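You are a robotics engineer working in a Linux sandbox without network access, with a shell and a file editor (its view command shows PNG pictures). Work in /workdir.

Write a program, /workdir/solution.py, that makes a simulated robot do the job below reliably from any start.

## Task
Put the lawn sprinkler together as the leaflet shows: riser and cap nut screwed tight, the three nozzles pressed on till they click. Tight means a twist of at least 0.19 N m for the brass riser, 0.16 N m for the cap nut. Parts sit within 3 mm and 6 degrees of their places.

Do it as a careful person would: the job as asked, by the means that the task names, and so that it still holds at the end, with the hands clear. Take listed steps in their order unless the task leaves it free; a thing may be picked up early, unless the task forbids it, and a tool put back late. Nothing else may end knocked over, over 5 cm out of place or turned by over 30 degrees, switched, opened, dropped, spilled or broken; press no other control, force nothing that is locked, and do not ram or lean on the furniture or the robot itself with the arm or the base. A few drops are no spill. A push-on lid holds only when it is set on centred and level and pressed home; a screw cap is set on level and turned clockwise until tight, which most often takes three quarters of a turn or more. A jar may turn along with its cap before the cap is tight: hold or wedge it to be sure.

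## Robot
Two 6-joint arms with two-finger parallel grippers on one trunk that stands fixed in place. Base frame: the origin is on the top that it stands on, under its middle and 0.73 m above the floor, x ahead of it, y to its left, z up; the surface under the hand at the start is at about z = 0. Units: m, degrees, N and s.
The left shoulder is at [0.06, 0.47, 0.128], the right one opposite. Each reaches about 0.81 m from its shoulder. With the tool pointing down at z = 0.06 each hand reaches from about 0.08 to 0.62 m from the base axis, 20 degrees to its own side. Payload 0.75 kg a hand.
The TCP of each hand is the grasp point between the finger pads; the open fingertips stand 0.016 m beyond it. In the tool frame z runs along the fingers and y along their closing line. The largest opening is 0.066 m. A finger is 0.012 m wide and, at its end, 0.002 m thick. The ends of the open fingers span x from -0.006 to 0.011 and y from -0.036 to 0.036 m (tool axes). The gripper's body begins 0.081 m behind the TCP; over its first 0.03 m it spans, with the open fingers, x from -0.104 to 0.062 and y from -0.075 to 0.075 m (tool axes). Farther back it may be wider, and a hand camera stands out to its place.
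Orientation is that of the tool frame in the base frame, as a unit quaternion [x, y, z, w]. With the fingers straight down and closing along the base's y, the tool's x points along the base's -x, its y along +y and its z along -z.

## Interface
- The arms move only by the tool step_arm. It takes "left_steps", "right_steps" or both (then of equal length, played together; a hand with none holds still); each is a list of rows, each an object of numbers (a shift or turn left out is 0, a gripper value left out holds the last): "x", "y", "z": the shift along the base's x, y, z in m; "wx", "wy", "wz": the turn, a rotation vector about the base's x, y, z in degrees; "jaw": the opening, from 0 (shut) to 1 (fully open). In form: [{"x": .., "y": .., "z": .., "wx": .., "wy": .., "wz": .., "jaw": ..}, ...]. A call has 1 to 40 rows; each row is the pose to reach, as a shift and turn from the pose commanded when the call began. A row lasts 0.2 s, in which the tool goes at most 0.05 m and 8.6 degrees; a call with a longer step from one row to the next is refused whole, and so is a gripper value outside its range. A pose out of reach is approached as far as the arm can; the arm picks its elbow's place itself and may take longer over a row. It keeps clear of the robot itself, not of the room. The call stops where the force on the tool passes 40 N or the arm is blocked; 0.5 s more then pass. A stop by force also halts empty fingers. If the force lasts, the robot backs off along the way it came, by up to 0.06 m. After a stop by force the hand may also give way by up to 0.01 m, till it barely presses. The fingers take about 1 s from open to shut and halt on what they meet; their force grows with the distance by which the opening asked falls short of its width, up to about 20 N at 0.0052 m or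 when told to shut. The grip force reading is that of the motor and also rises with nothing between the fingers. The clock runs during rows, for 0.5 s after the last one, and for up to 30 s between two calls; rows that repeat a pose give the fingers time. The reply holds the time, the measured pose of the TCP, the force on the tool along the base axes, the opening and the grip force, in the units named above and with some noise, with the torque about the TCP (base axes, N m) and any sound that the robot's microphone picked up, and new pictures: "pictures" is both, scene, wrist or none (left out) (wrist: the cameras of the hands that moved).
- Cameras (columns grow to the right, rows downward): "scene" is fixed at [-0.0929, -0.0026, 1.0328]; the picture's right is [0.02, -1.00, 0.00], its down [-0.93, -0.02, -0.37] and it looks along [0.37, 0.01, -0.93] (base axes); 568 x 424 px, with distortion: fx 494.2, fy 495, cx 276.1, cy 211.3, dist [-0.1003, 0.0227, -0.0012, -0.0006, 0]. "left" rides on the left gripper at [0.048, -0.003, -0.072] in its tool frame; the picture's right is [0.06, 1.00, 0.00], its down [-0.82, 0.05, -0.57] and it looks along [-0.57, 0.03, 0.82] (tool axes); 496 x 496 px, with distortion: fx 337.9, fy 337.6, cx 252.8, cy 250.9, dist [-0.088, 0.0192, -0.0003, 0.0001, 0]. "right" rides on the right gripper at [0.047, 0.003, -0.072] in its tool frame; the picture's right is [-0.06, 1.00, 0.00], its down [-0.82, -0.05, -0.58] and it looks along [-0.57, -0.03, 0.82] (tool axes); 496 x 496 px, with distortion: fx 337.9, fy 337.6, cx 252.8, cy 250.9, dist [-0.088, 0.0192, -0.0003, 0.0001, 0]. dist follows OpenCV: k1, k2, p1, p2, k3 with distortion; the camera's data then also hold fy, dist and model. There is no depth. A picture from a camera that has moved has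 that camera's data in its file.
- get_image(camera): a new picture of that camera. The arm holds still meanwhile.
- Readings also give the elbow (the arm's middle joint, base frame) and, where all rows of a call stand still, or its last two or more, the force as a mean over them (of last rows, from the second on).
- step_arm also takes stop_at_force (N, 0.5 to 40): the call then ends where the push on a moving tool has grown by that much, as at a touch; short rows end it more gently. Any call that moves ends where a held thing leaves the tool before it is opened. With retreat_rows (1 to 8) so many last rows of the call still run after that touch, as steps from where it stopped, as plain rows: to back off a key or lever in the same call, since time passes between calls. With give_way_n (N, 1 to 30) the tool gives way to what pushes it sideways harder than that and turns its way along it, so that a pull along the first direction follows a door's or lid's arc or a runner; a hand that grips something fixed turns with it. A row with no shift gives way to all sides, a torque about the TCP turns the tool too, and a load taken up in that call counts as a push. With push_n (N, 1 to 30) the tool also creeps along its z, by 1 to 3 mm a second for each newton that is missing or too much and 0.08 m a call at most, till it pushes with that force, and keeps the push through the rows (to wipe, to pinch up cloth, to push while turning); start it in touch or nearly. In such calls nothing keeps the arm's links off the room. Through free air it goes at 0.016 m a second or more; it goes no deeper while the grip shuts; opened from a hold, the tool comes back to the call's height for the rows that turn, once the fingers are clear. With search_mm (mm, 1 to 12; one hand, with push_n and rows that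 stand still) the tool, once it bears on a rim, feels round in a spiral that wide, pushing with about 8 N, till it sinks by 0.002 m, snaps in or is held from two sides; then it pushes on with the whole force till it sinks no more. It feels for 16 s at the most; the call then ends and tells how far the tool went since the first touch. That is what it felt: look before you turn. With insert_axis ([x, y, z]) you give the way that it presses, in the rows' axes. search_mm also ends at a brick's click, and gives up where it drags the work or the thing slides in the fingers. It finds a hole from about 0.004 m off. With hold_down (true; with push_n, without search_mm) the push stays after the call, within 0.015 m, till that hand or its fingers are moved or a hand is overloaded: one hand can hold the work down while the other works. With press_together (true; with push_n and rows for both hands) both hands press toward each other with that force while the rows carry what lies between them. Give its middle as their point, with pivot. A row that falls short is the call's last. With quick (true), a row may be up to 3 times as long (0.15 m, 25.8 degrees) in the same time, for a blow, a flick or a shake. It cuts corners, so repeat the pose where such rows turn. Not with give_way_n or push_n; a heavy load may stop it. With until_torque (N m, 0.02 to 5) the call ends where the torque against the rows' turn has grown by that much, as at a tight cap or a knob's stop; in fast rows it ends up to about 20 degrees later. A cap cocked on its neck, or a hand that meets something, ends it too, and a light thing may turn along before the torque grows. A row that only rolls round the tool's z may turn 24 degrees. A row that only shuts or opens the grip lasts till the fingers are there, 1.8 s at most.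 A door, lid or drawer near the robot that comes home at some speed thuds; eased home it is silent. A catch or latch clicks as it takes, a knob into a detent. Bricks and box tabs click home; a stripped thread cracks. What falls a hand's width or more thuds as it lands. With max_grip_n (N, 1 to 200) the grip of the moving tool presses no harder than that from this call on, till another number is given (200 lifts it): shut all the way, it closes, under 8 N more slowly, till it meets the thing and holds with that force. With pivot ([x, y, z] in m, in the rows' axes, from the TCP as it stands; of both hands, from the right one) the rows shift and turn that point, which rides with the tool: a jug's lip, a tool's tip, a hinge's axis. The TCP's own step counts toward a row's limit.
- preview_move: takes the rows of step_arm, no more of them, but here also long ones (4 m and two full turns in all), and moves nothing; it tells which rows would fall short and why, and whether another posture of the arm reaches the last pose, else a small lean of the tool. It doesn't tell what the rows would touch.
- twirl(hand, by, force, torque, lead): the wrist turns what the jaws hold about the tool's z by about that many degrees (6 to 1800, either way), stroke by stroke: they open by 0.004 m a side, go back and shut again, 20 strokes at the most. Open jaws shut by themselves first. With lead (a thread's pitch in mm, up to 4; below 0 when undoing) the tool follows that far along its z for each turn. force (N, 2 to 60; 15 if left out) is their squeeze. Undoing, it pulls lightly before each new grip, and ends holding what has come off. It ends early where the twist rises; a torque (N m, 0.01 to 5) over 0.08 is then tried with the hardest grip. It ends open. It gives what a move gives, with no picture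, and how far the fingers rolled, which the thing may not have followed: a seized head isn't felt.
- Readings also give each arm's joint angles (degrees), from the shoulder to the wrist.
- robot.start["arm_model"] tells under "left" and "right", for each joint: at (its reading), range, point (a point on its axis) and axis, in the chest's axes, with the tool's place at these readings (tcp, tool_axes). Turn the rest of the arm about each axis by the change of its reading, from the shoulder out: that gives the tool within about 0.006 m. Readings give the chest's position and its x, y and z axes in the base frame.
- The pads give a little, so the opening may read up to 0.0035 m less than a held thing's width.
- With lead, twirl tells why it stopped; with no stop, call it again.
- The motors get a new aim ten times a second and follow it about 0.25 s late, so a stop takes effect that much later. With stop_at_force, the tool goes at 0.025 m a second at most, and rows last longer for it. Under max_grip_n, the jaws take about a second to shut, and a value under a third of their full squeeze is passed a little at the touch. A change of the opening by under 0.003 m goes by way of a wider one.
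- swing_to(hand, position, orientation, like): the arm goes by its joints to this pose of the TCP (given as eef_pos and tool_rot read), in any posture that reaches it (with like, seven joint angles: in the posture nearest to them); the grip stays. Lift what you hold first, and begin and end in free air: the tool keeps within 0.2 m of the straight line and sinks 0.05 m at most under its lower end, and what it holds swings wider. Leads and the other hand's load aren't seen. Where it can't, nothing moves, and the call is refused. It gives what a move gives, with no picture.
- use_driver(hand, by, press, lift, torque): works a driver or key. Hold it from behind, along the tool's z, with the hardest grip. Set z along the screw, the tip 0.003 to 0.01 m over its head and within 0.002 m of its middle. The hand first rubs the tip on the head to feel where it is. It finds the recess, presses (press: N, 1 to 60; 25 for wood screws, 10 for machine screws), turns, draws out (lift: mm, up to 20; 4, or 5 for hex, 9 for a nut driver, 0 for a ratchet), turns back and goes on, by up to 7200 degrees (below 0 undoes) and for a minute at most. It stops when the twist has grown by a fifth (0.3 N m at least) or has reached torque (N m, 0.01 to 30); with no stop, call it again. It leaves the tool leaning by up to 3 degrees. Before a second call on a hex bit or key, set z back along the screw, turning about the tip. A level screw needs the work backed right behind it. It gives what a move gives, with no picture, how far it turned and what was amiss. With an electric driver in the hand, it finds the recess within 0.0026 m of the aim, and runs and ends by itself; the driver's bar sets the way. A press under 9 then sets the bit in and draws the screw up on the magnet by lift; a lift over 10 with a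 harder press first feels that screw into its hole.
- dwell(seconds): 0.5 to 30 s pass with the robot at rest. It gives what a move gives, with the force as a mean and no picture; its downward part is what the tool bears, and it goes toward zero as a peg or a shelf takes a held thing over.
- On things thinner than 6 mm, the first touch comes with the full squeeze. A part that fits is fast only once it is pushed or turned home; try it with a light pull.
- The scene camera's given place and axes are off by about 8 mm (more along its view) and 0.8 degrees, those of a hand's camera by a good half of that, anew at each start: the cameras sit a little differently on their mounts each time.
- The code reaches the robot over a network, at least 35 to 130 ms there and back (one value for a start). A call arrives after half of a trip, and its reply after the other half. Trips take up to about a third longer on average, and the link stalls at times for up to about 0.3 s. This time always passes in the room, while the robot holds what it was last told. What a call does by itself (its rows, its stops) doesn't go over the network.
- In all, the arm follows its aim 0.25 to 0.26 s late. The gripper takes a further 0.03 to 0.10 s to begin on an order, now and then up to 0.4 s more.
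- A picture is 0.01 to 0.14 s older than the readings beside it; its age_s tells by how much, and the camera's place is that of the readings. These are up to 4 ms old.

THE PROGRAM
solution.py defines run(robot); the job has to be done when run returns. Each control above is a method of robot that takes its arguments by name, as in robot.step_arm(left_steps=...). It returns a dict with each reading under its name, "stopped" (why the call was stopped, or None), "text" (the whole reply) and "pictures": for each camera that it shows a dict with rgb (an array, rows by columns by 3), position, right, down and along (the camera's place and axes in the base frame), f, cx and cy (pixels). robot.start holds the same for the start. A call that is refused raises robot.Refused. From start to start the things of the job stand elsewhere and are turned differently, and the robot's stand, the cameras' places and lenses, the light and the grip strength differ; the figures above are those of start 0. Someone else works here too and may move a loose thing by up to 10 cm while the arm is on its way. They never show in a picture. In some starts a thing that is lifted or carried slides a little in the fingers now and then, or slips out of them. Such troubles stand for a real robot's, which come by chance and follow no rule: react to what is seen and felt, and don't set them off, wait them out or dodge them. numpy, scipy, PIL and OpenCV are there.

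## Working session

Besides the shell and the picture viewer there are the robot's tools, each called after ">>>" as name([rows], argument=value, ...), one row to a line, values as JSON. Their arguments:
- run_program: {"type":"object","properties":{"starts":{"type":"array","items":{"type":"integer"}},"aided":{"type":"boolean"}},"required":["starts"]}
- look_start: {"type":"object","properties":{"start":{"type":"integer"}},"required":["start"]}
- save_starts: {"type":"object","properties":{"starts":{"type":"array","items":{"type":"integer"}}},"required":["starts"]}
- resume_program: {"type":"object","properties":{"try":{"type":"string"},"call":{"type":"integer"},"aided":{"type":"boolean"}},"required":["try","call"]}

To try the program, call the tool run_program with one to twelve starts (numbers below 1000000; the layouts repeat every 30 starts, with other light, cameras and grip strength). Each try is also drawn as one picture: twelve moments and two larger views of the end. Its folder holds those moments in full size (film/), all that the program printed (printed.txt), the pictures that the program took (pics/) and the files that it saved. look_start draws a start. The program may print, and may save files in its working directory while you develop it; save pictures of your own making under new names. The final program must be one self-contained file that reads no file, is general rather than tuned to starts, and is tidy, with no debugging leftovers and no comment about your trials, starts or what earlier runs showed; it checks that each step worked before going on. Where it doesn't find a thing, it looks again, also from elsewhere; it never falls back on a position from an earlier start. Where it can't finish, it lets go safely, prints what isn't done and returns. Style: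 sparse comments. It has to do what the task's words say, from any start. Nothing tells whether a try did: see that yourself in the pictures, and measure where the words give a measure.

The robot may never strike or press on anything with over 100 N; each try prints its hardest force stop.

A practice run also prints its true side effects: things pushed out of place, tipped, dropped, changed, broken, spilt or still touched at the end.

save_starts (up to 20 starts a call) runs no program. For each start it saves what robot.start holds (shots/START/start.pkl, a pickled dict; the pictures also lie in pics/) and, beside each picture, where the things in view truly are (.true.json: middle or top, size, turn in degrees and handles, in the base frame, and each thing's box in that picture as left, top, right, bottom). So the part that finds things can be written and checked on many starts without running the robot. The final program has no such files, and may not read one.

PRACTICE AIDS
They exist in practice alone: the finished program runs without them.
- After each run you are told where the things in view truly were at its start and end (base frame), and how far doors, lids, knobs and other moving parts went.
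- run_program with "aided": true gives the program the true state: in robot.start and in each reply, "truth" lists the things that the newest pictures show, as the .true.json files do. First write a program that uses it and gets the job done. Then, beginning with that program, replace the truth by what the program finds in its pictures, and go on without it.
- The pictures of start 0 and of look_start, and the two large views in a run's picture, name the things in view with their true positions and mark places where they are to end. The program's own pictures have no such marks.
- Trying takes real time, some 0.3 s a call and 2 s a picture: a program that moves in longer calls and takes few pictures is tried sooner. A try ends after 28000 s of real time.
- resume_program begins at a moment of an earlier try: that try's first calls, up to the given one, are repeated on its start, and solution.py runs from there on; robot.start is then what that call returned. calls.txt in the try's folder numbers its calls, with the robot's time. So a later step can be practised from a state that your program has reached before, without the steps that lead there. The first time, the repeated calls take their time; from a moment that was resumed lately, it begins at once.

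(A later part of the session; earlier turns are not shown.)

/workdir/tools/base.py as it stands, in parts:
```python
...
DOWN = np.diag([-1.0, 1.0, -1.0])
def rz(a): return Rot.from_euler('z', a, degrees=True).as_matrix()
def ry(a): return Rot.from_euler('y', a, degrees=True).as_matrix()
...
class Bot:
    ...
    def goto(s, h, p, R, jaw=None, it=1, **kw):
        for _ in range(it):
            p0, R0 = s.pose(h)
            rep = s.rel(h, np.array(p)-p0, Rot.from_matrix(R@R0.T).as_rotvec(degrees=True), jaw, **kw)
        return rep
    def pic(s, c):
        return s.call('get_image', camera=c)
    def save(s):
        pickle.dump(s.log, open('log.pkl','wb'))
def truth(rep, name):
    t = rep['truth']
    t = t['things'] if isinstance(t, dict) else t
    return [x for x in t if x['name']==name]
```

View /workdir/view/a.png

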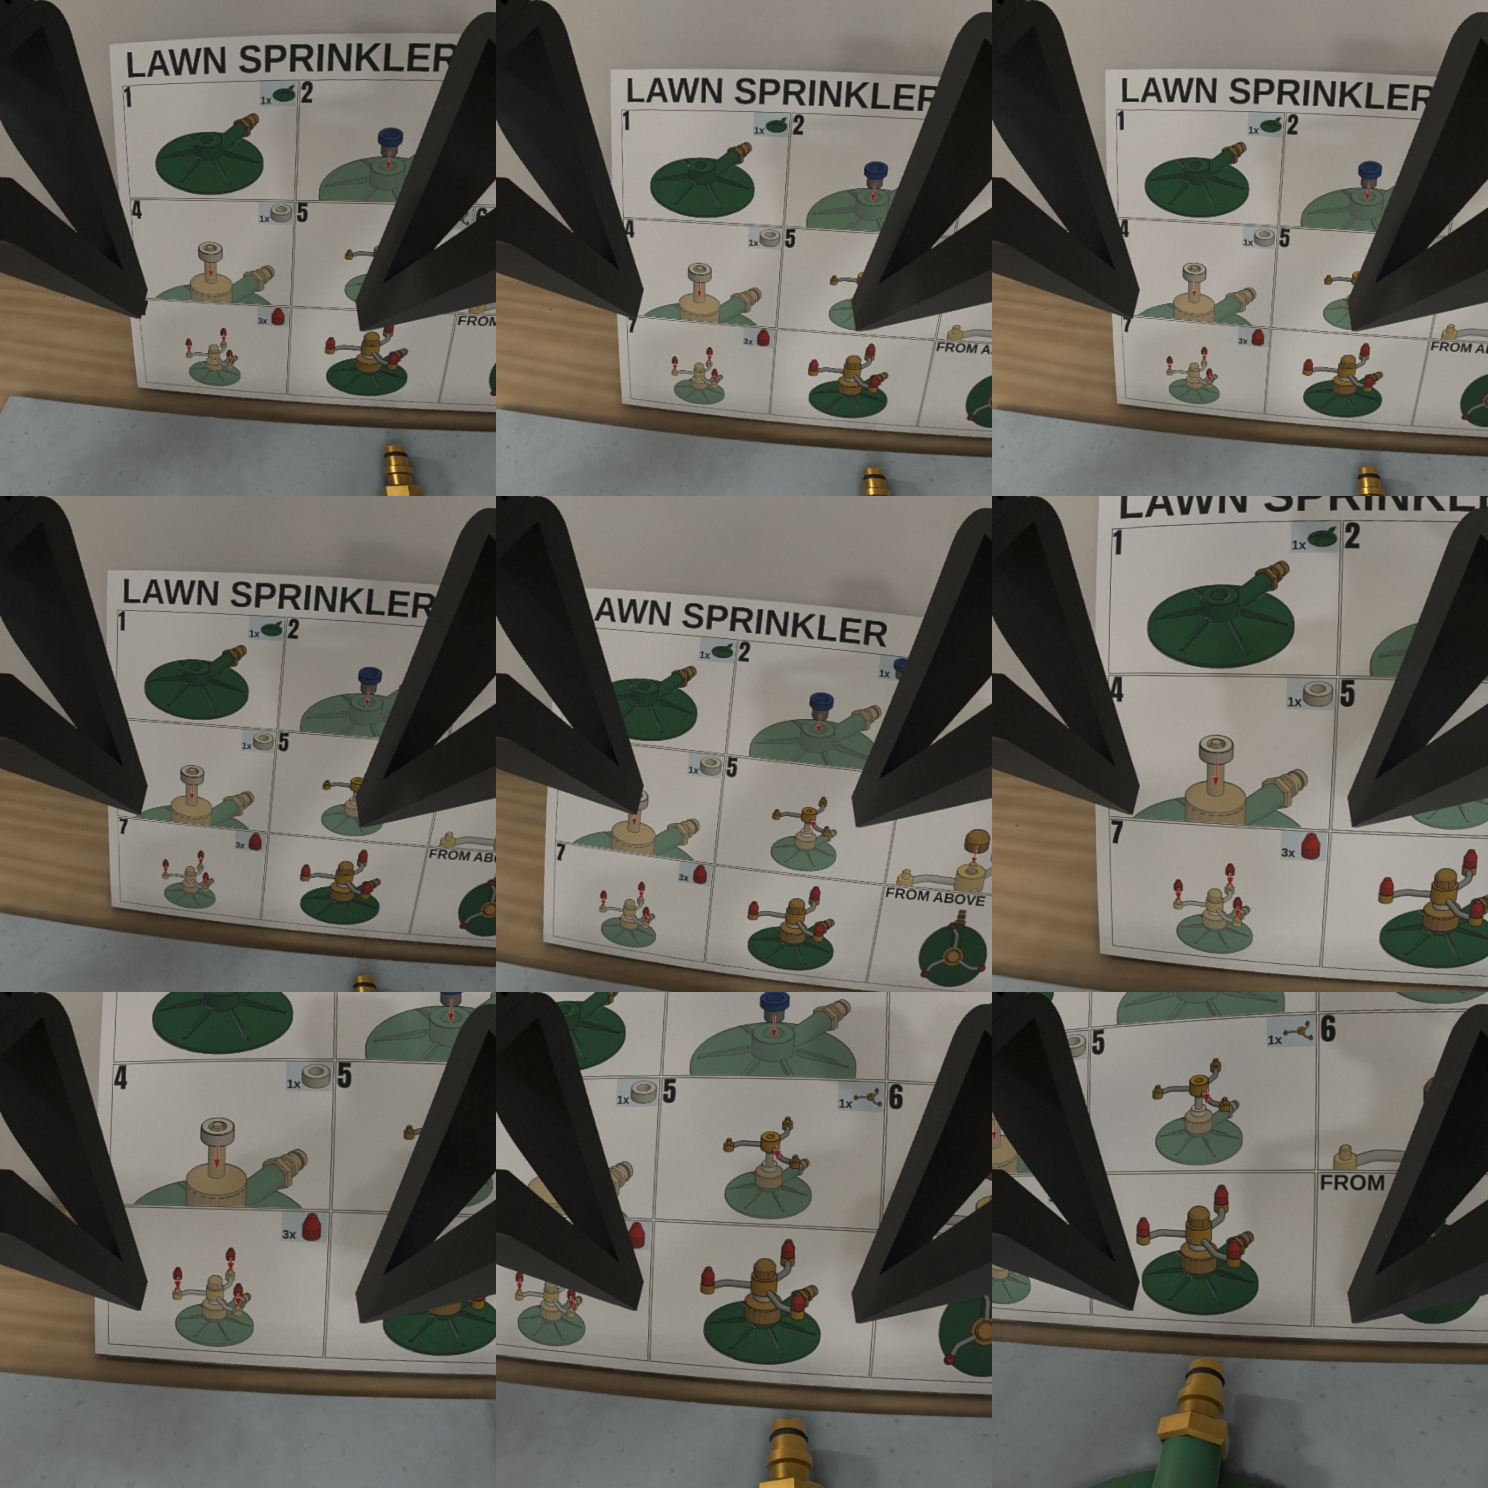

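View /workdir/runs/004_start0/film.png

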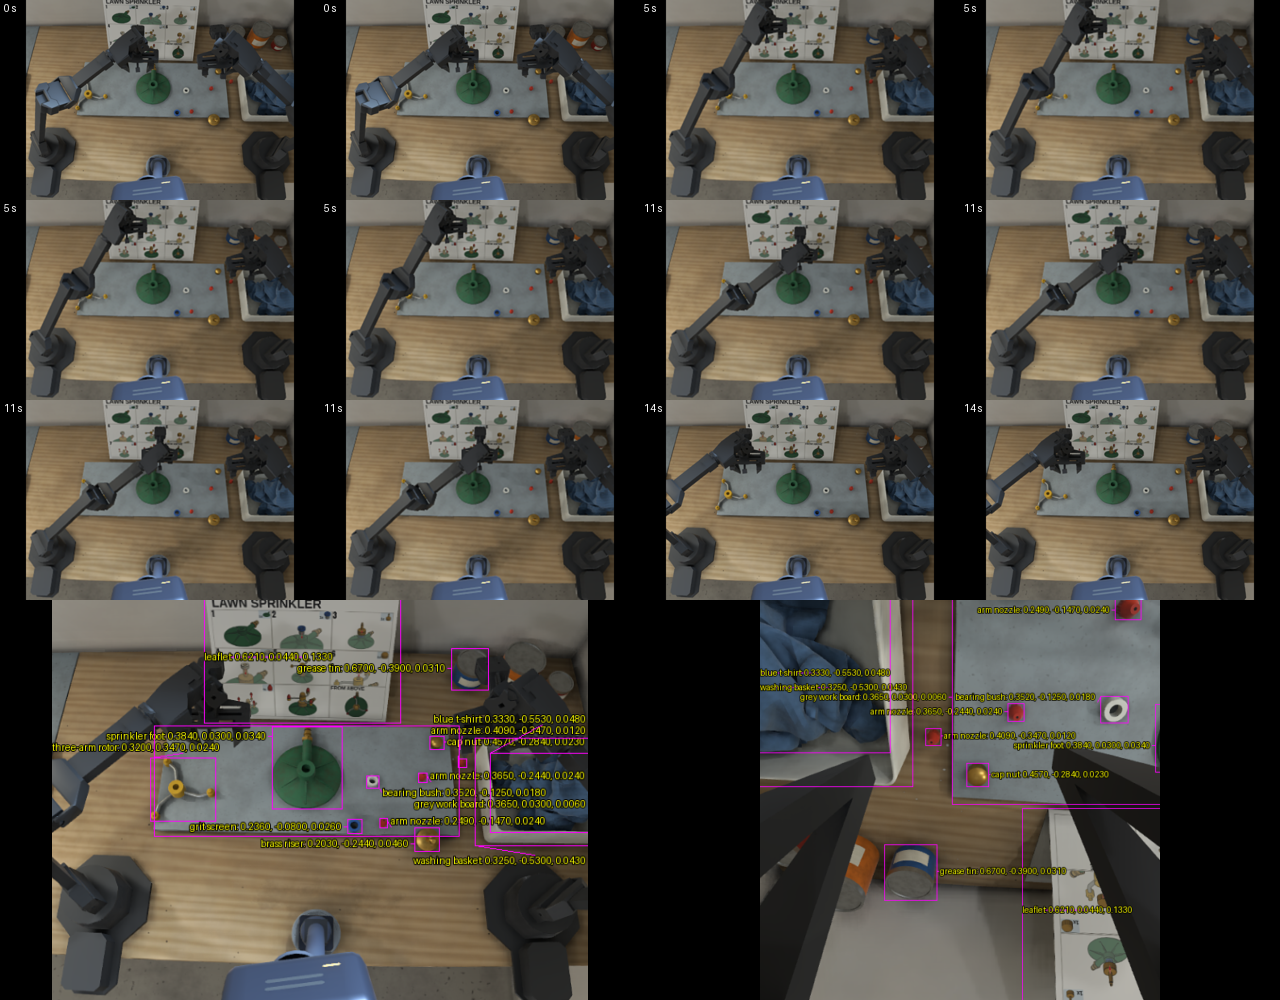

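```bash
cd /workdir; cat > tools/kin0.py <<'E'
import pickle, numpy as np
from scipy.spatial.transform import Rotation as Rot
np.set_printoptions(precision=4,suppress=True,linewidth=160)
def fk(m,q,upto=False):
    R=np.eye(3); t=np.zeros(3); pts=[];axs=[]
    for i in range(7):
        a=np.array(m['axis'][i]); p=np.array(m['point'][i])
        pts.append(R@p+t); axs.append(R@a)
        if not a.any(): continue
        Ri=Rot.from_rotvec(a/np.linalg.norm(a)*np.radians(q[i]-m['at'][i])).as_matrix()
        t=t+R@(p-Ri@p); R=R@Ri
    out=(R@np.array(m['tcp'])+t+[0,0,0.128], R@np.array(m['tool_axes']).T)
    return out+(np.array(pts),np.array(axs)) if upto else out
if __name__=='__main__':
    for s in (0,1,7):
        d=pickle.load(open(f'shots/{s}/start.pkl','rb'))
        for h in ('left','right'):
            m=d['arm_model'][h]
            p,R,P,A=fk(m,np.zeros(7),True)
            if s==0 or h=='left': print(h,p,'\n',R,'\n',np.hstack([P,A]))
    L=pickle.load(open('runs/004_start0/log.pkl','rb'))
    m=L[0][2]['arm_model']['left']
    for n,kw,r in L[2:]:
        if 'left_eef_pos' in r:
            p,R=fk(m,r['left_joint angles']); print(r['left_joint angles'],p-r['left_eef_pos'],Rot.from_matrix(R@Rot.from_quat(r['left_tool_rot']).as_matrix().T).as_rotvec(degrees=True))
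    print(L[2][2]['text']); print(L[3][2]['truth'][:2]); print({k:v for k,v in L[3][2]['pictures']['left'].items() if k!='rgb'})
E
python3 tools/kin0.py
```

```text
left [0.1195 0.47   0.9278] 
 [[ 1.      0.0007 -0.0008]
 [-0.0007  1.     -0.0001]
 [ 0.0009  0.      1.    ]] 
 [[ 0.06    0.47   -0.048   0.      0.     -1.    ]
 [ 0.06    0.47    0.     -0.      1.      0.    ]
 [ 0.06    0.47    0.      0.      0.      0.    ]
 [ 0.1195  0.47    0.3001 -0.      1.      0.    ]
 [ 0.1195  0.47    0.5001  0.0001 -0.0001 -1.    ]
 [ 0.1196  0.47    0.6001 -0.      1.     -0.    ]
 [ 0.1196  0.47    0.7048 -0.      0.0001 -1.    ]]
right [ 0.1196 -0.47    0.9277] 
 [[ 1.     -0.0005 -0.0009]
 [ 0.0005  1.     -0.    ]
 [ 0.0009  0.0001  1.    ]] 
 [[ 0.06   -0.47   -0.048   0.      0.      1.    ]
 [ 0.06   -0.47    0.      0.      1.      0.    ]
 [ 0.06   -0.47    0.      0.      0.      0.    ]
 [ 0.1196 -0.47    0.3     0.      1.     -0.    ]
 [ 0.1196 -0.47    0.4999 -0.0001 -0.      1.    ]
 [ 0.1196 -0.47    0.6     0.0001  1.      0.    ]
 [ 0.1195 -0.47    0.7047 -0.0001 -0.      1.    ]]
left [0.1195 0.47   0.9279] 
 [[ 1.      0.001  -0.0009]
 [-0.001   1.     -0.    ]
 [ 0.0009 -0.      1.    ]] 
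 [[ 0.06    0.47   -0.048   0.      0.     -1.    ]
 [ 0.06    0.47    0.      0.      1.      0.    ]
 [ 0.06    0.47    0.      0.      0.      0.    ]
 [ 0.1195  0.47    0.3001  0.      1.     -0.    ]
 [ 0.1196  0.47    0.5001  0.0001  0.     -1.    ]
 [ 0.1195  0.47    0.6001  0.0001  1.      0.    ]
 [ 0.1196  0.47    0.7049  0.0001  0.     -1.    ]]
left [0.1195 0.47   0.9277] 
 [[ 1.      0.0007 -0.0008]
 [-0.0006  1.     -0.    ]
 [ 0.0008 -0.      1.    ]] 
 [[ 0.06    0.47   -0.048   0.      0.     -1.    ]
 [ 0.06    0.47    0.      0.      0.9999  0.    ]
 [ 0.06    0.47    0.      0.      0.      0.    ]
 [ 0.1196  0.4701  0.3     0.      0.9999  0.    ]
 [ 0.1195  0.47    0.5     0.     -0.     -1.    ]
 [ 0.1195  0.47    0.6    -0.0001  1.     -0.    ]
 [ 0.1195  0.47    0.7047  0.      0.     -1.    ]]
[43.7, 42.7, 0.0, 15.7, -9.4, 111.5, 38.9] [ 0.0001 -0.0004 -0.0004] [ 0.021   0.0427 -0.0662]
[43.7, 42.8, 0.0, 15.9, -9.6, 111.4, 39.0] [-0.      0.0001  0.0003] [-0.0619 -0.0478 -0.0317]
[43.8, 42.9, 0.0, 15.7, -9.6, 111.4, 39.0] [-0.0001  0.      0.    ] [-0.0295  0.1075 -0.0049]
[44.0, 46.0, 0.0, 12.0, -9.9, 113.0, 38.9] [-0.0001  0.0004  0.    ] [0.0531 0.0395 0.1209]
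[46.5, 48.8, 0.0, 10.9, -12.8, 106.5, 41.2] [-0.0001  0.0001  0.0007] [-0.0002 -0.1612  0.0008]
[40.5, 28.5, 0.0, 60.3, -14.5, 76.3, 42.2] [ 0.     -0.0004  0.0003] [ 0.0307  0.0143 -0.0835]
[44.1, 22.9, 0.0, 81.1, -17.4, 61.0, 50.1] [-0.0001 -0.0003 -0.0004] [-0.0944  0.0903  0.0184]
[51.9, 39.3, 0.0, 52.5, -18.1, 73.8, 54.4] [-0.0004 -0.0003  0.0001] [-0.0862  0.0083 -0.1159]
[54.9, 59.3, 0.0, 15.3, -18.2, 91.4, 52.1] [-0.0004 -0.0001 -0.0009] [ 0.0405  0.0366 -0.046 ]
[42.7, 7.6, 0.0, 85.9, -0.1, 86.7, 43.4] [-0.     -0.0003 -0.0003] [-0.0206  0.0332 -0.0642]
time_s: 2.6
left_eef_pos: [0.4688, 0.1217, 0.2712]
left_tool_rot: [0.004, 0.993, -0.003, 0.115]
left_ft_force: [-6.5, 6.9, -3.0]
left_ft_torque: [-0.16, -0.01, -0.05]
left_grip_width: 0.066
left_grip_force: 0.1
left_joint angles: [43.7, 42.7, 0.0, 15.7, -9.4, 111.5, 38.9]
left_elbow: [0.2391, 0.2989, 0.308]
left hand out of reach, approached as far as the arm can: row 4 (row 4: the arm is stretched; short by 0.015 m and 1.0 degrees)
right_eef_pos: [0.3016, -0.2978, 0.2794]
right_tool_rot: [-0.001, 1.0, -0.002, -0.003]
right_ft_force: [7.4, 5.9, 4.9]
right_ft_torque: [-0.1, 0.25, -0.04]
right_grip_width: 0.066
right_grip_force: 0.0
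right_joint angles: [35.4, -10.9, 0.0, 92.2, 0.1, 99.2, 35.3]
right_elbow: [0.0608, -0.469, 0.434]
left joints allow a turn about the tool's z of: [210.0, -130.0]
chest position: [-0.0001, -0.0001, 0.1281]
chest axes: [[1.0, 0.0, 0.0], [0.0, 1.0, 0.0], [0.0, 0.0, 1.0]]
[{'name': 'grit screen', 'centre': [0.236, -0.08, 0.026], 'size': [0.029, 0.028, 0.027], 'yaw': 121.0, 'tilt': 0, 'foot_top_z': [0.012, 0.039]}, {'name': 'bearing bush', 'centre': [0.352, -0.125, 0.018], 'size': [0.028, 0.027, 0.012], 'yaw': 152.0, 'tilt': 0, 'foot_top_z': [0.012, 0.024]}]
{'position': array([0.4052, 0.1191, 0.3309]), 'right': array([-0.0506,  0.9986, -0.0183]), 'down': array([0.6638, 0.0474, 0.7464]), 'along': array([ 0.7462,  0.0256, -0.6652]), 'f': 337.9, 'cx': 252.8, 'cy': 250.9, 'fy': 337.6, 'dist': array([-0.088 ,  0.0192, -0.0003,  0.0001,  0.    ]), 'model': 'radial', 'age_s': 0.039}
```

```bash
cd /workdir; cat > exp2.py <<'E'
def run(robot):
    b = Bot(robot)
    T=robot.start['truth']
    try:
        b.goto('left', [0.30,0.35,0.2], DOWN)
        h='right'
        for name,i in (('grit screen',0),('bearing bush',0),('arm nozzle',0),('cap nut',0),('brass riser',0)):
            t=truth(robot.start,name)[i]; c=np.array(t['centre']); top=t['foot_top_z'][1]
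            az=np.degrees(np.arctan2(c[1]+0.47,c[0]-0.06))
            b.goto(h,[c[0],c[1],0.16],rz(az)@DOWN)
            b.goto(h,[c[0],c[1],top+0.035],rz(az)@DOWN,it=2); b.pic(h)
            if name!='brass riser':
                b.goto(h,[c[0],c[1],max(0.04,top+0.002)],rz(az)@DOWN,it=2); b.pic(h)
            b.goto(h,[c[0],c[1],top+0.05],rz(az)@DOWN)
            u=rz(az)@[1,0,0]
            if name in('grit screen','bearing bush','cap nut'):
                b.goto(h,np.r_[c[:2]-0.01*u[:2],0.075],rz(az)@ry(-35)@DOWN,it=1)
                b.goto(h,np.r_[c[:2]-0.01*u[:2],0.048],rz(az)@ry(-35)@DOWN,it=2); b.pic(h)
            b.goto(h,[c[0],c[1],0.16],rz(az)@DOWN)
        c=np.array([0.384,0.03,0])
        for az,back,z,tilt in ((57,0.03,0.09,-10),(57,0.03,0.075,-35),(57,0.05,0.15,0),(20,0.06,0.12,0),(100,0.06,0.12,0)):
            u=rz(57)@[1,0,0]
            b.goto(h,c-back*u+[0,0,z],rz(az)@ry(tilt)@DOWN,it=2); b.pic(h)
        b.goto(h,[0.3,-0.3,0.2],DOWN)
        h='left'
        c=np.array([0.32,0.347,0])
        for az,back,z,tilt in ((0,0.0,0.15,0),(-30,0.0,0.08,0),(-30,-0.03,0.10,30),(40,0,0.08,0),(-30,0.0,0.07,-30)):
            u=rz(az)@[1,0,0]
            b.goto(h,c-back*u+[0,0,z],rz(az)@ry(tilt)@DOWN,it=2); b.pic(h)
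        b.goto(h,[0.33,0.25,0.16],DOWN)
        c=np.array([0.384,0.03,0])
        for az,back,z,tilt in ((-53,0.0,0.09,0),(-53,0.0,0.14,0),(0,0.0,0.14,0),(0,0.0,0.09,0),(-100,0.0,0.09,0),(-150,0.0,0.14,0),(-53,0.03,0.075,-35),(-53,0.05,0.15,0)):
            u=rz(-53)@[1,0,0]
            b.goto(h,c-back*u+[0,0,z],rz(az)@ry(tilt)@DOWN,it=2); b.pic(h)
    finally:
        b.save()
E
cat tools/base.py exp2.py > solution.py
```

```text
(no output)
```

>>> run_program(starts=[0], aided=true)

```text
start 0: the program ran to its end; ended at 105 s after 111 calls; force stops 0; side effects: none; picture: runs/005_start0/film.png
truly, at the start (base frame, m): grit screen middle [0.236, -0.08, 0.026], turned 121.0 degrees; bearing bush middle [0.352, -0.125, 0.018], turned 152.0 degrees; three-arm rotor middle [0.32, 0.347, 0.024], turned 44.0 degrees; brass riser middle [0.203, -0.244, 0.046], turned -98.0 degrees; cap nut middle [0.457, -0.284, 0.023], turned 177.0 degrees; arm nozzle middle [0.365, -0.244, 0.024], turned 70.0 degrees; arm nozzle middle [0.409, -0.347, 0.012], turned -146.0 degrees; arm nozzle middle [0.249, -0.147, 0.024], turned -169.0 degrees; sprinkler foot middle [0.384, 0.03, 0.034], turned -90.0 degrees; grey work board middle [0.365, 0.03, 0.006], turned -90.0 degrees; leaflet middle [0.621, 0.044, 0.133], turned -91.0 degrees; washing basket middle [0.325, -0.53, 0.043], turned -90.0 degrees; blue t-shirt middle [0.333, -0.553, 0.048], its own corners (two of the hem, then the upper outer ends) [[0.427, -0.544, 0.008], [0.323, -0.572, 0.006], [0.414, -0.424, 0.016], [0.402, -0.612, 0.005]], the middle of its top edge [0.223, -0.52, 0.009], 12% lying open
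truly, at the end (base frame, m): grit screen middle [0.236, -0.08, 0.026], turned 121.0 degrees; bearing bush middle [0.352, -0.125, 0.018], turned 152.0 degrees; three-arm rotor middle [0.32, 0.347, 0.024], turned 44.0 degrees; brass riser middle [0.203, -0.244, 0.046], turned -98.0 degrees; cap nut middle [0.457, -0.284, 0.023], turned 177.0 degrees; arm nozzle middle [0.365, -0.244, 0.024], turned 70.0 degrees; arm nozzle middle [0.409, -0.347, 0.012], turned -146.0 degrees; arm nozzle middle [0.249, -0.147, 0.024], turned -169.0 degrees; sprinkler foot middle [0.384, 0.03, 0.034], turned -90.0 degrees; grey work board middle [0.365, 0.03, 0.006], turned -90.0 degrees; leaflet middle [0.621, 0.044, 0.133], turned -91.0 degrees; washing basket middle [0.325, -0.53, 0.043], turned -90.0 degrees; blue t-shirt middle [0.333, -0.553, 0.048], its own corners (two of the hem, then the upper outer ends) [[0.427, -0.544, 0.008], [0.323, -0.572, 0.006], [0.414, -0.424, 0.016], [0.402, -0.612, 0.005]], the middle of its top edge [0.223, -0.52, 0.009], 12% lying open; grease tin middle [0.67, -0.39, 0.031], turned -90.0 degrees; hand cleaner tin middle [0.66, -0.51, 0.05], turned -90.0 degrees
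```

```bash
cd /workdir; cat > tools/sheet.py <<'E'
import cv2,glob,numpy as np,sys,os
# usage: sheet.py run from to cols scale [crop]
run=glob.glob(f'/workdir/runs/{sys.argv[1]}_*')[0]
fs=sorted(glob.glob(run+'/pics/*.png'))
fs=[f for f in fs if not os.path.basename(f).startswith('000')]
a,b=int(sys.argv[2]),int(sys.argv[3]); cols=int(sys.argv[4]); sc=float(sys.argv[5])
print(len(fs),'pictures')
ims=[]
for i,f in list(enumerate(fs))[a:b]:
    im=cv2.imread(f)
    if im.shape[0]!=496: im=cv2.resize(im,(496,496))
    if len(sys.argv)>6:
        x0,y0,x1,y1=map(int,sys.argv[6].split(',')); im=im[y0:y1,x0:x1]
    im=cv2.resize(im,None,fx=sc,fy=sc,interpolation=cv2.INTER_CUBIC if sc>1 else cv2.INTER_AREA)
    cv2.putText(im,f'{i}:'+os.path.basename(f)[:-4],(3,14),0,0.45,(0,255,255),1)
    ims.append(im)
while len(ims)%cols: ims.append(ims[0]*0)
cv2.imwrite('/workdir/view/a.png',np.vstack([np.hstack(ims[i:i+cols]) for i in range(0,len(ims),cols)]))
E
python3 tools/sheet.py 005 0 12 4 0.8 0,0,496,400
```

```text
30 pictures
```

View /workdir/view/a.png

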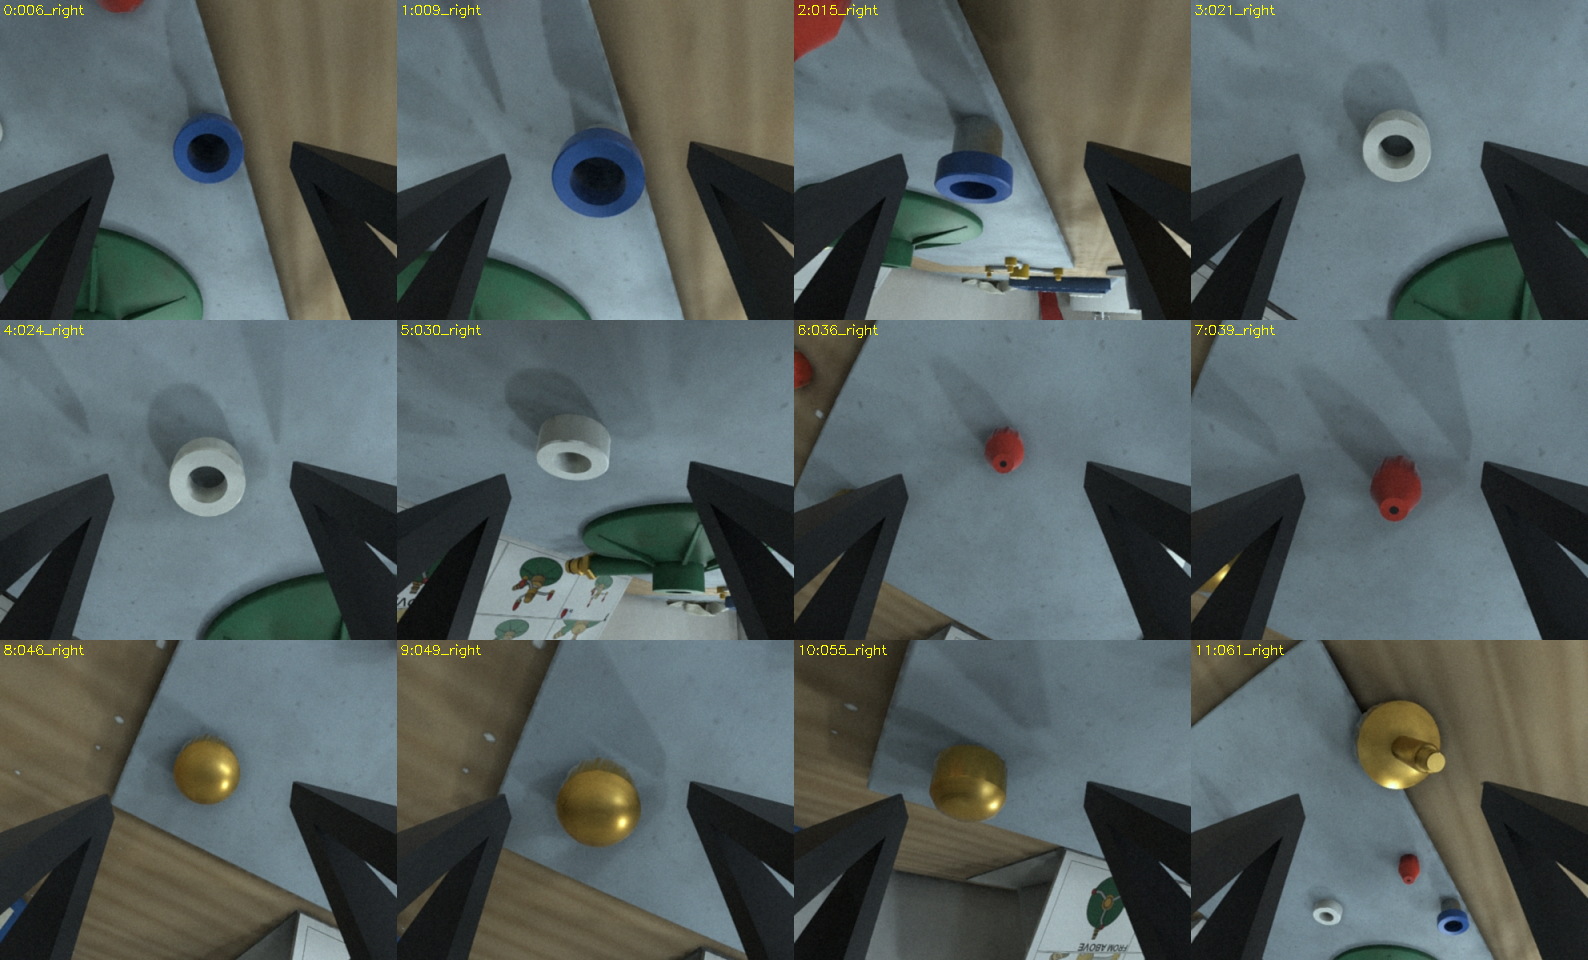

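```bash
cd /workdir; python3 tools/sheet.py 005 12 30 5 0.7 0,0,496,400
```

```text
30 pictures
```

View /workdir/view/a.png

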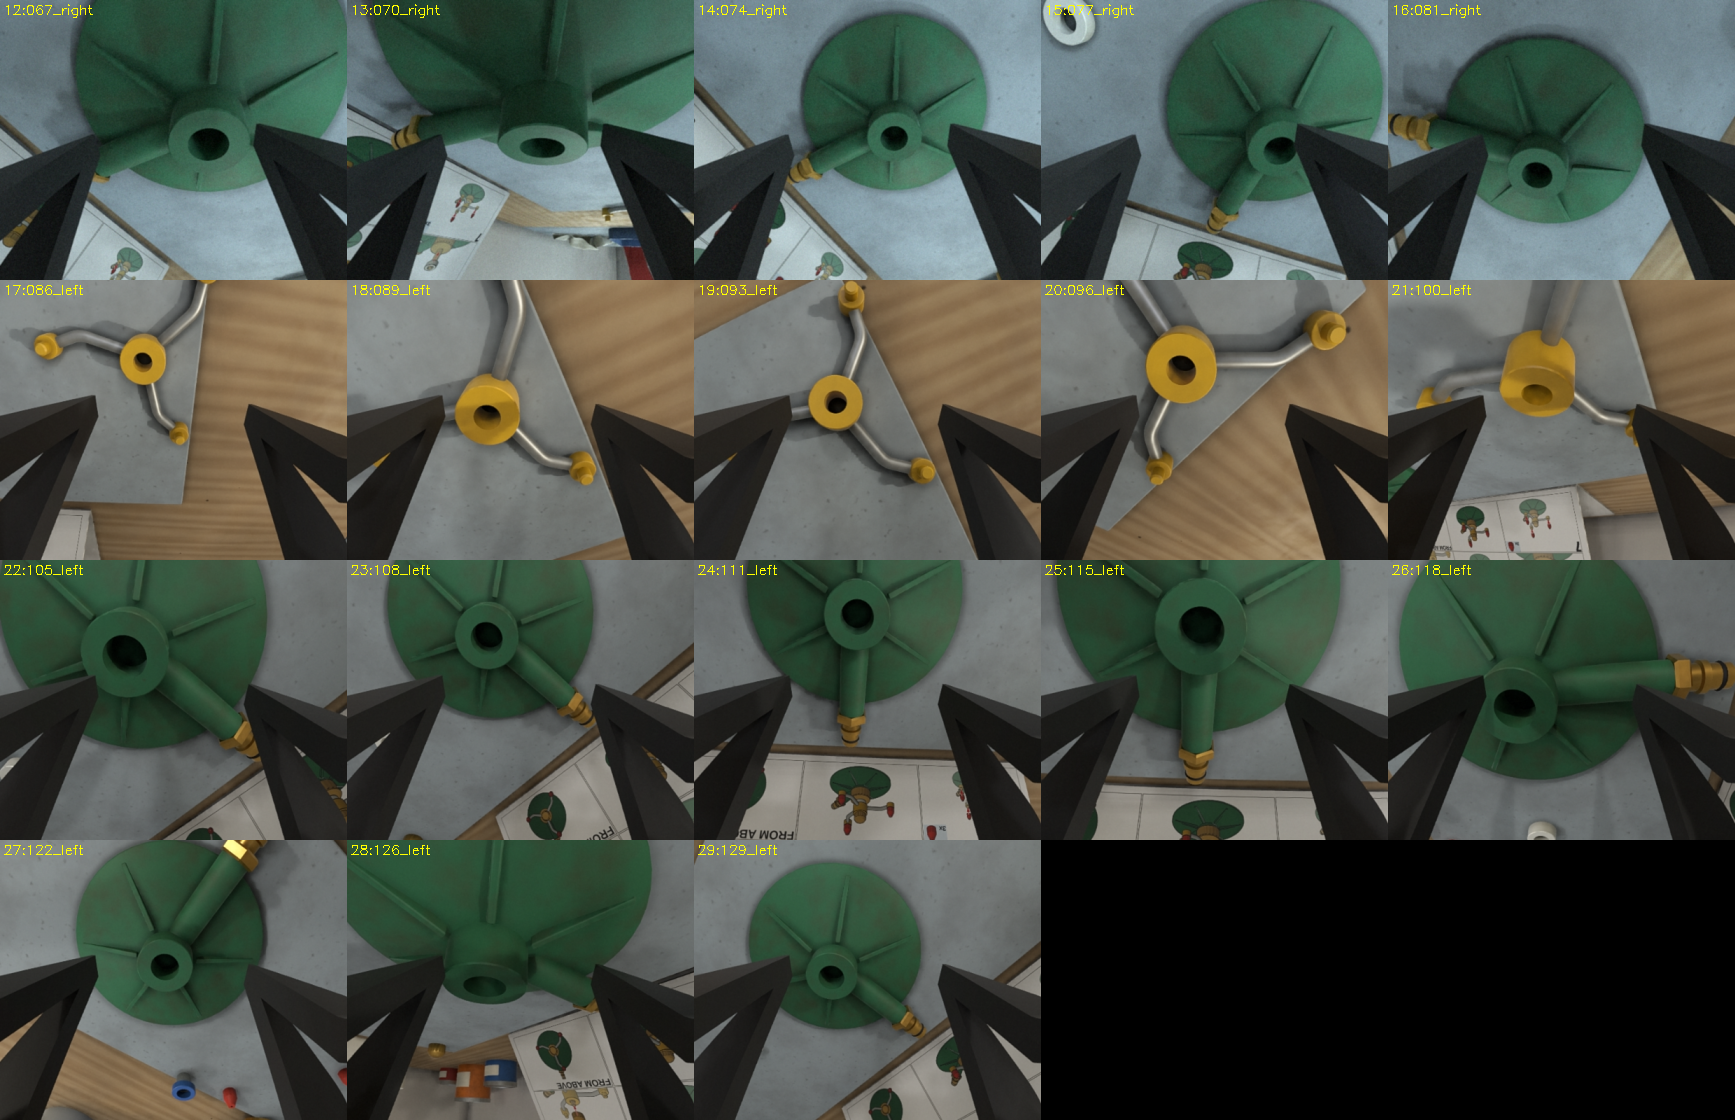

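```bash
cd /workdir; cat > tools/vis.py <<'E'
import numpy as np, cv2, pickle, glob
from scipy.spatial.transform import Rotation as Rot
np.set_printoptions(precision=4, suppress=True, linewidth=170)
def load(run):
    return pickle.load(open(glob.glob(f'/workdir/runs/{run}_*/log.pkl')[0],'rb'))
def shots(L):
    out=[]; last=L[0][2]
    for n,kw,r in L[1:]:
        if 'left_eef_pos' in r: last=r
        for c,p in (r.get('pictures') or {}).items():
            out.append((c,p,last))
    return out
def camR(p):
    R=np.array([p['right'],p['down'],p['along']]).T
    u,_,v=np.linalg.svd(R); return u@v
def proj(p,X):
    x=X[...,0]/X[...,2]; y=X[...,1]/X[...,2]; k1,k2,p1,p2,k3=p['dist']; r=x*x+y*y
    g=1+r*(k1+r*(k2+r*k3))
    return np.stack([p['f']*(x*g+2*p1*x*y+p2*(r+2*x*x))+p['cx'], p['fy']*(y*g+p1*(r+2*y*y)+2*p2*x*y)+p['cy']],-1)
def rays(p,uv):
    K=np.array([[p['f'],0,p['cx']],[0,p['fy'],p['cy']],[0,0,1]])
    n=cv2.undistortPointsIter(np.asarray(uv,float).reshape(-1,1,2),K,np.array(p['dist']),None,None,(3,20,1e-9)).reshape(-1,2)
    return np.c_[n,np.ones(len(n))]
E
cat > /tmp/t.py <<'E'
import sys; sys.path.insert(0,'/workdir/tools')
from vis import *
S=shots(load('005'))
ims=[]
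for i in (3,6,14,17,23,27):
    c,p,l=S[i]
    g=np.log(p['rgb'].astype(np.float32).mean(2)+5)
    hp=cv2.GaussianBlur(g,(0,0),1.2)-cv2.GaussianBlur(g,(0,0),8)
    ims.append(np.clip(128+hp*2500,0,255).astype(np.uint8)[:400])
cv2.imwrite('view/a.png',np.vstack([np.hstack(ims[:3]),np.hstack(ims[3:])]))
E
python3 /tmp/t.py
```

```text
(no output)
```

View /workdir/view/a.png

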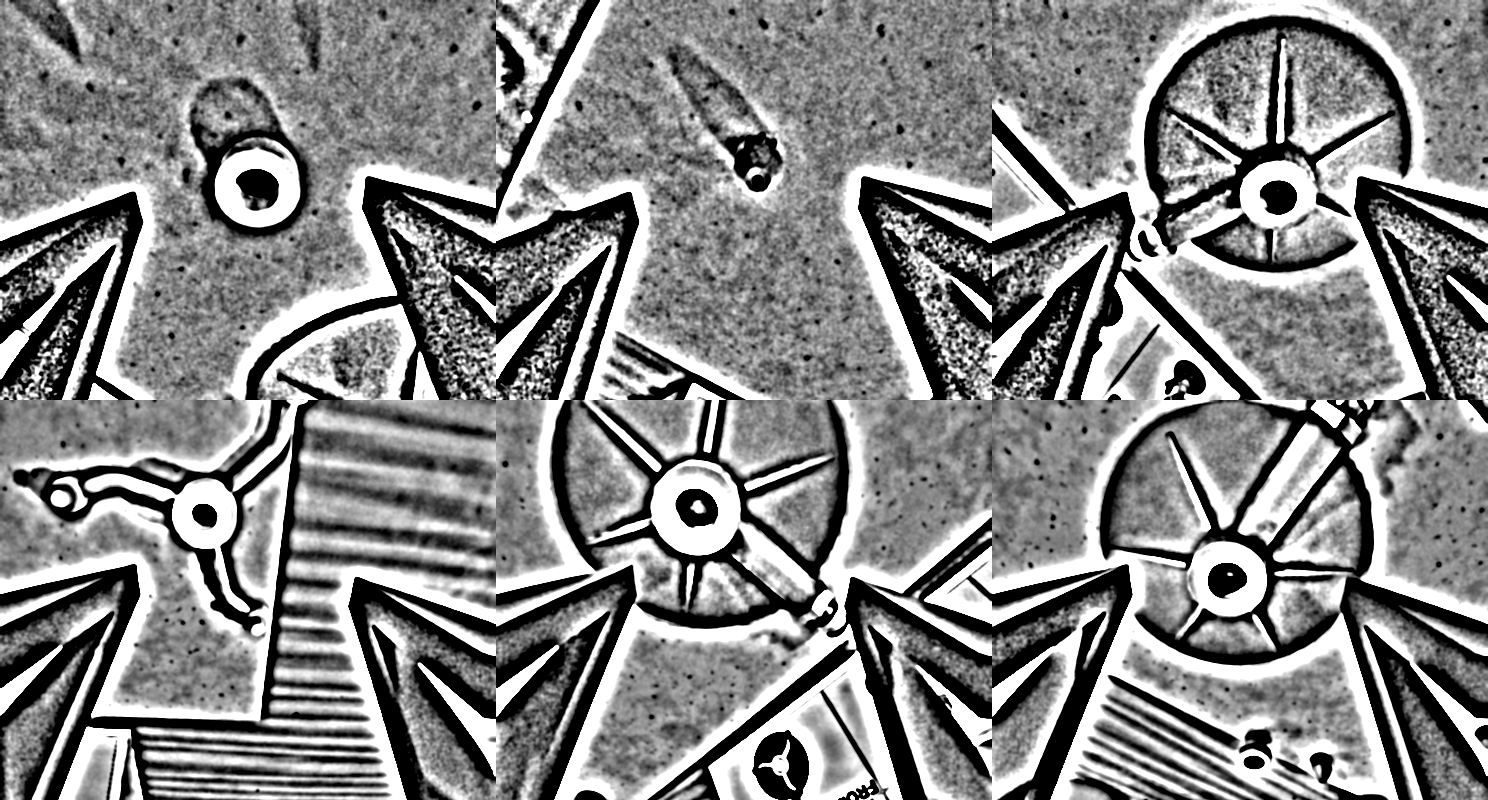

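```bash
cd /workdir; cat > /tmp/t.py <<'E'
import sys; sys.path.insert(0,'/workdir/tools')
from vis import *
S=shots(load('005'))
def crop(i,x0,y0,w,h,sc):
    im=S[i][1]['rgb'][y0:y0+h,x0:x0+w,::-1]
    im=np.clip((im/255.)**0.7*255,0,255).astype(np.uint8)
    return cv2.resize(im,None,fx=sc,fy=sc,interpolation=cv2.INTER_CUBIC)
a=np.hstack([crop(2,150,120,150,150,3),crop(5,150,90,150,150,3),crop(10,145,110,150,150,3),crop(7,180,135,150,150,3)])
b=np.hstack([crop(11,190,55,150,150,3),crop(21,130,55,150,150,3),crop(20,346,0,150,150,3),crop(13,205,100,150,150,3)])
cv2.imwrite('view/a.png',np.vstack([a,b]))
E
python3 /tmp/t.py
```

```text
(no output)
```

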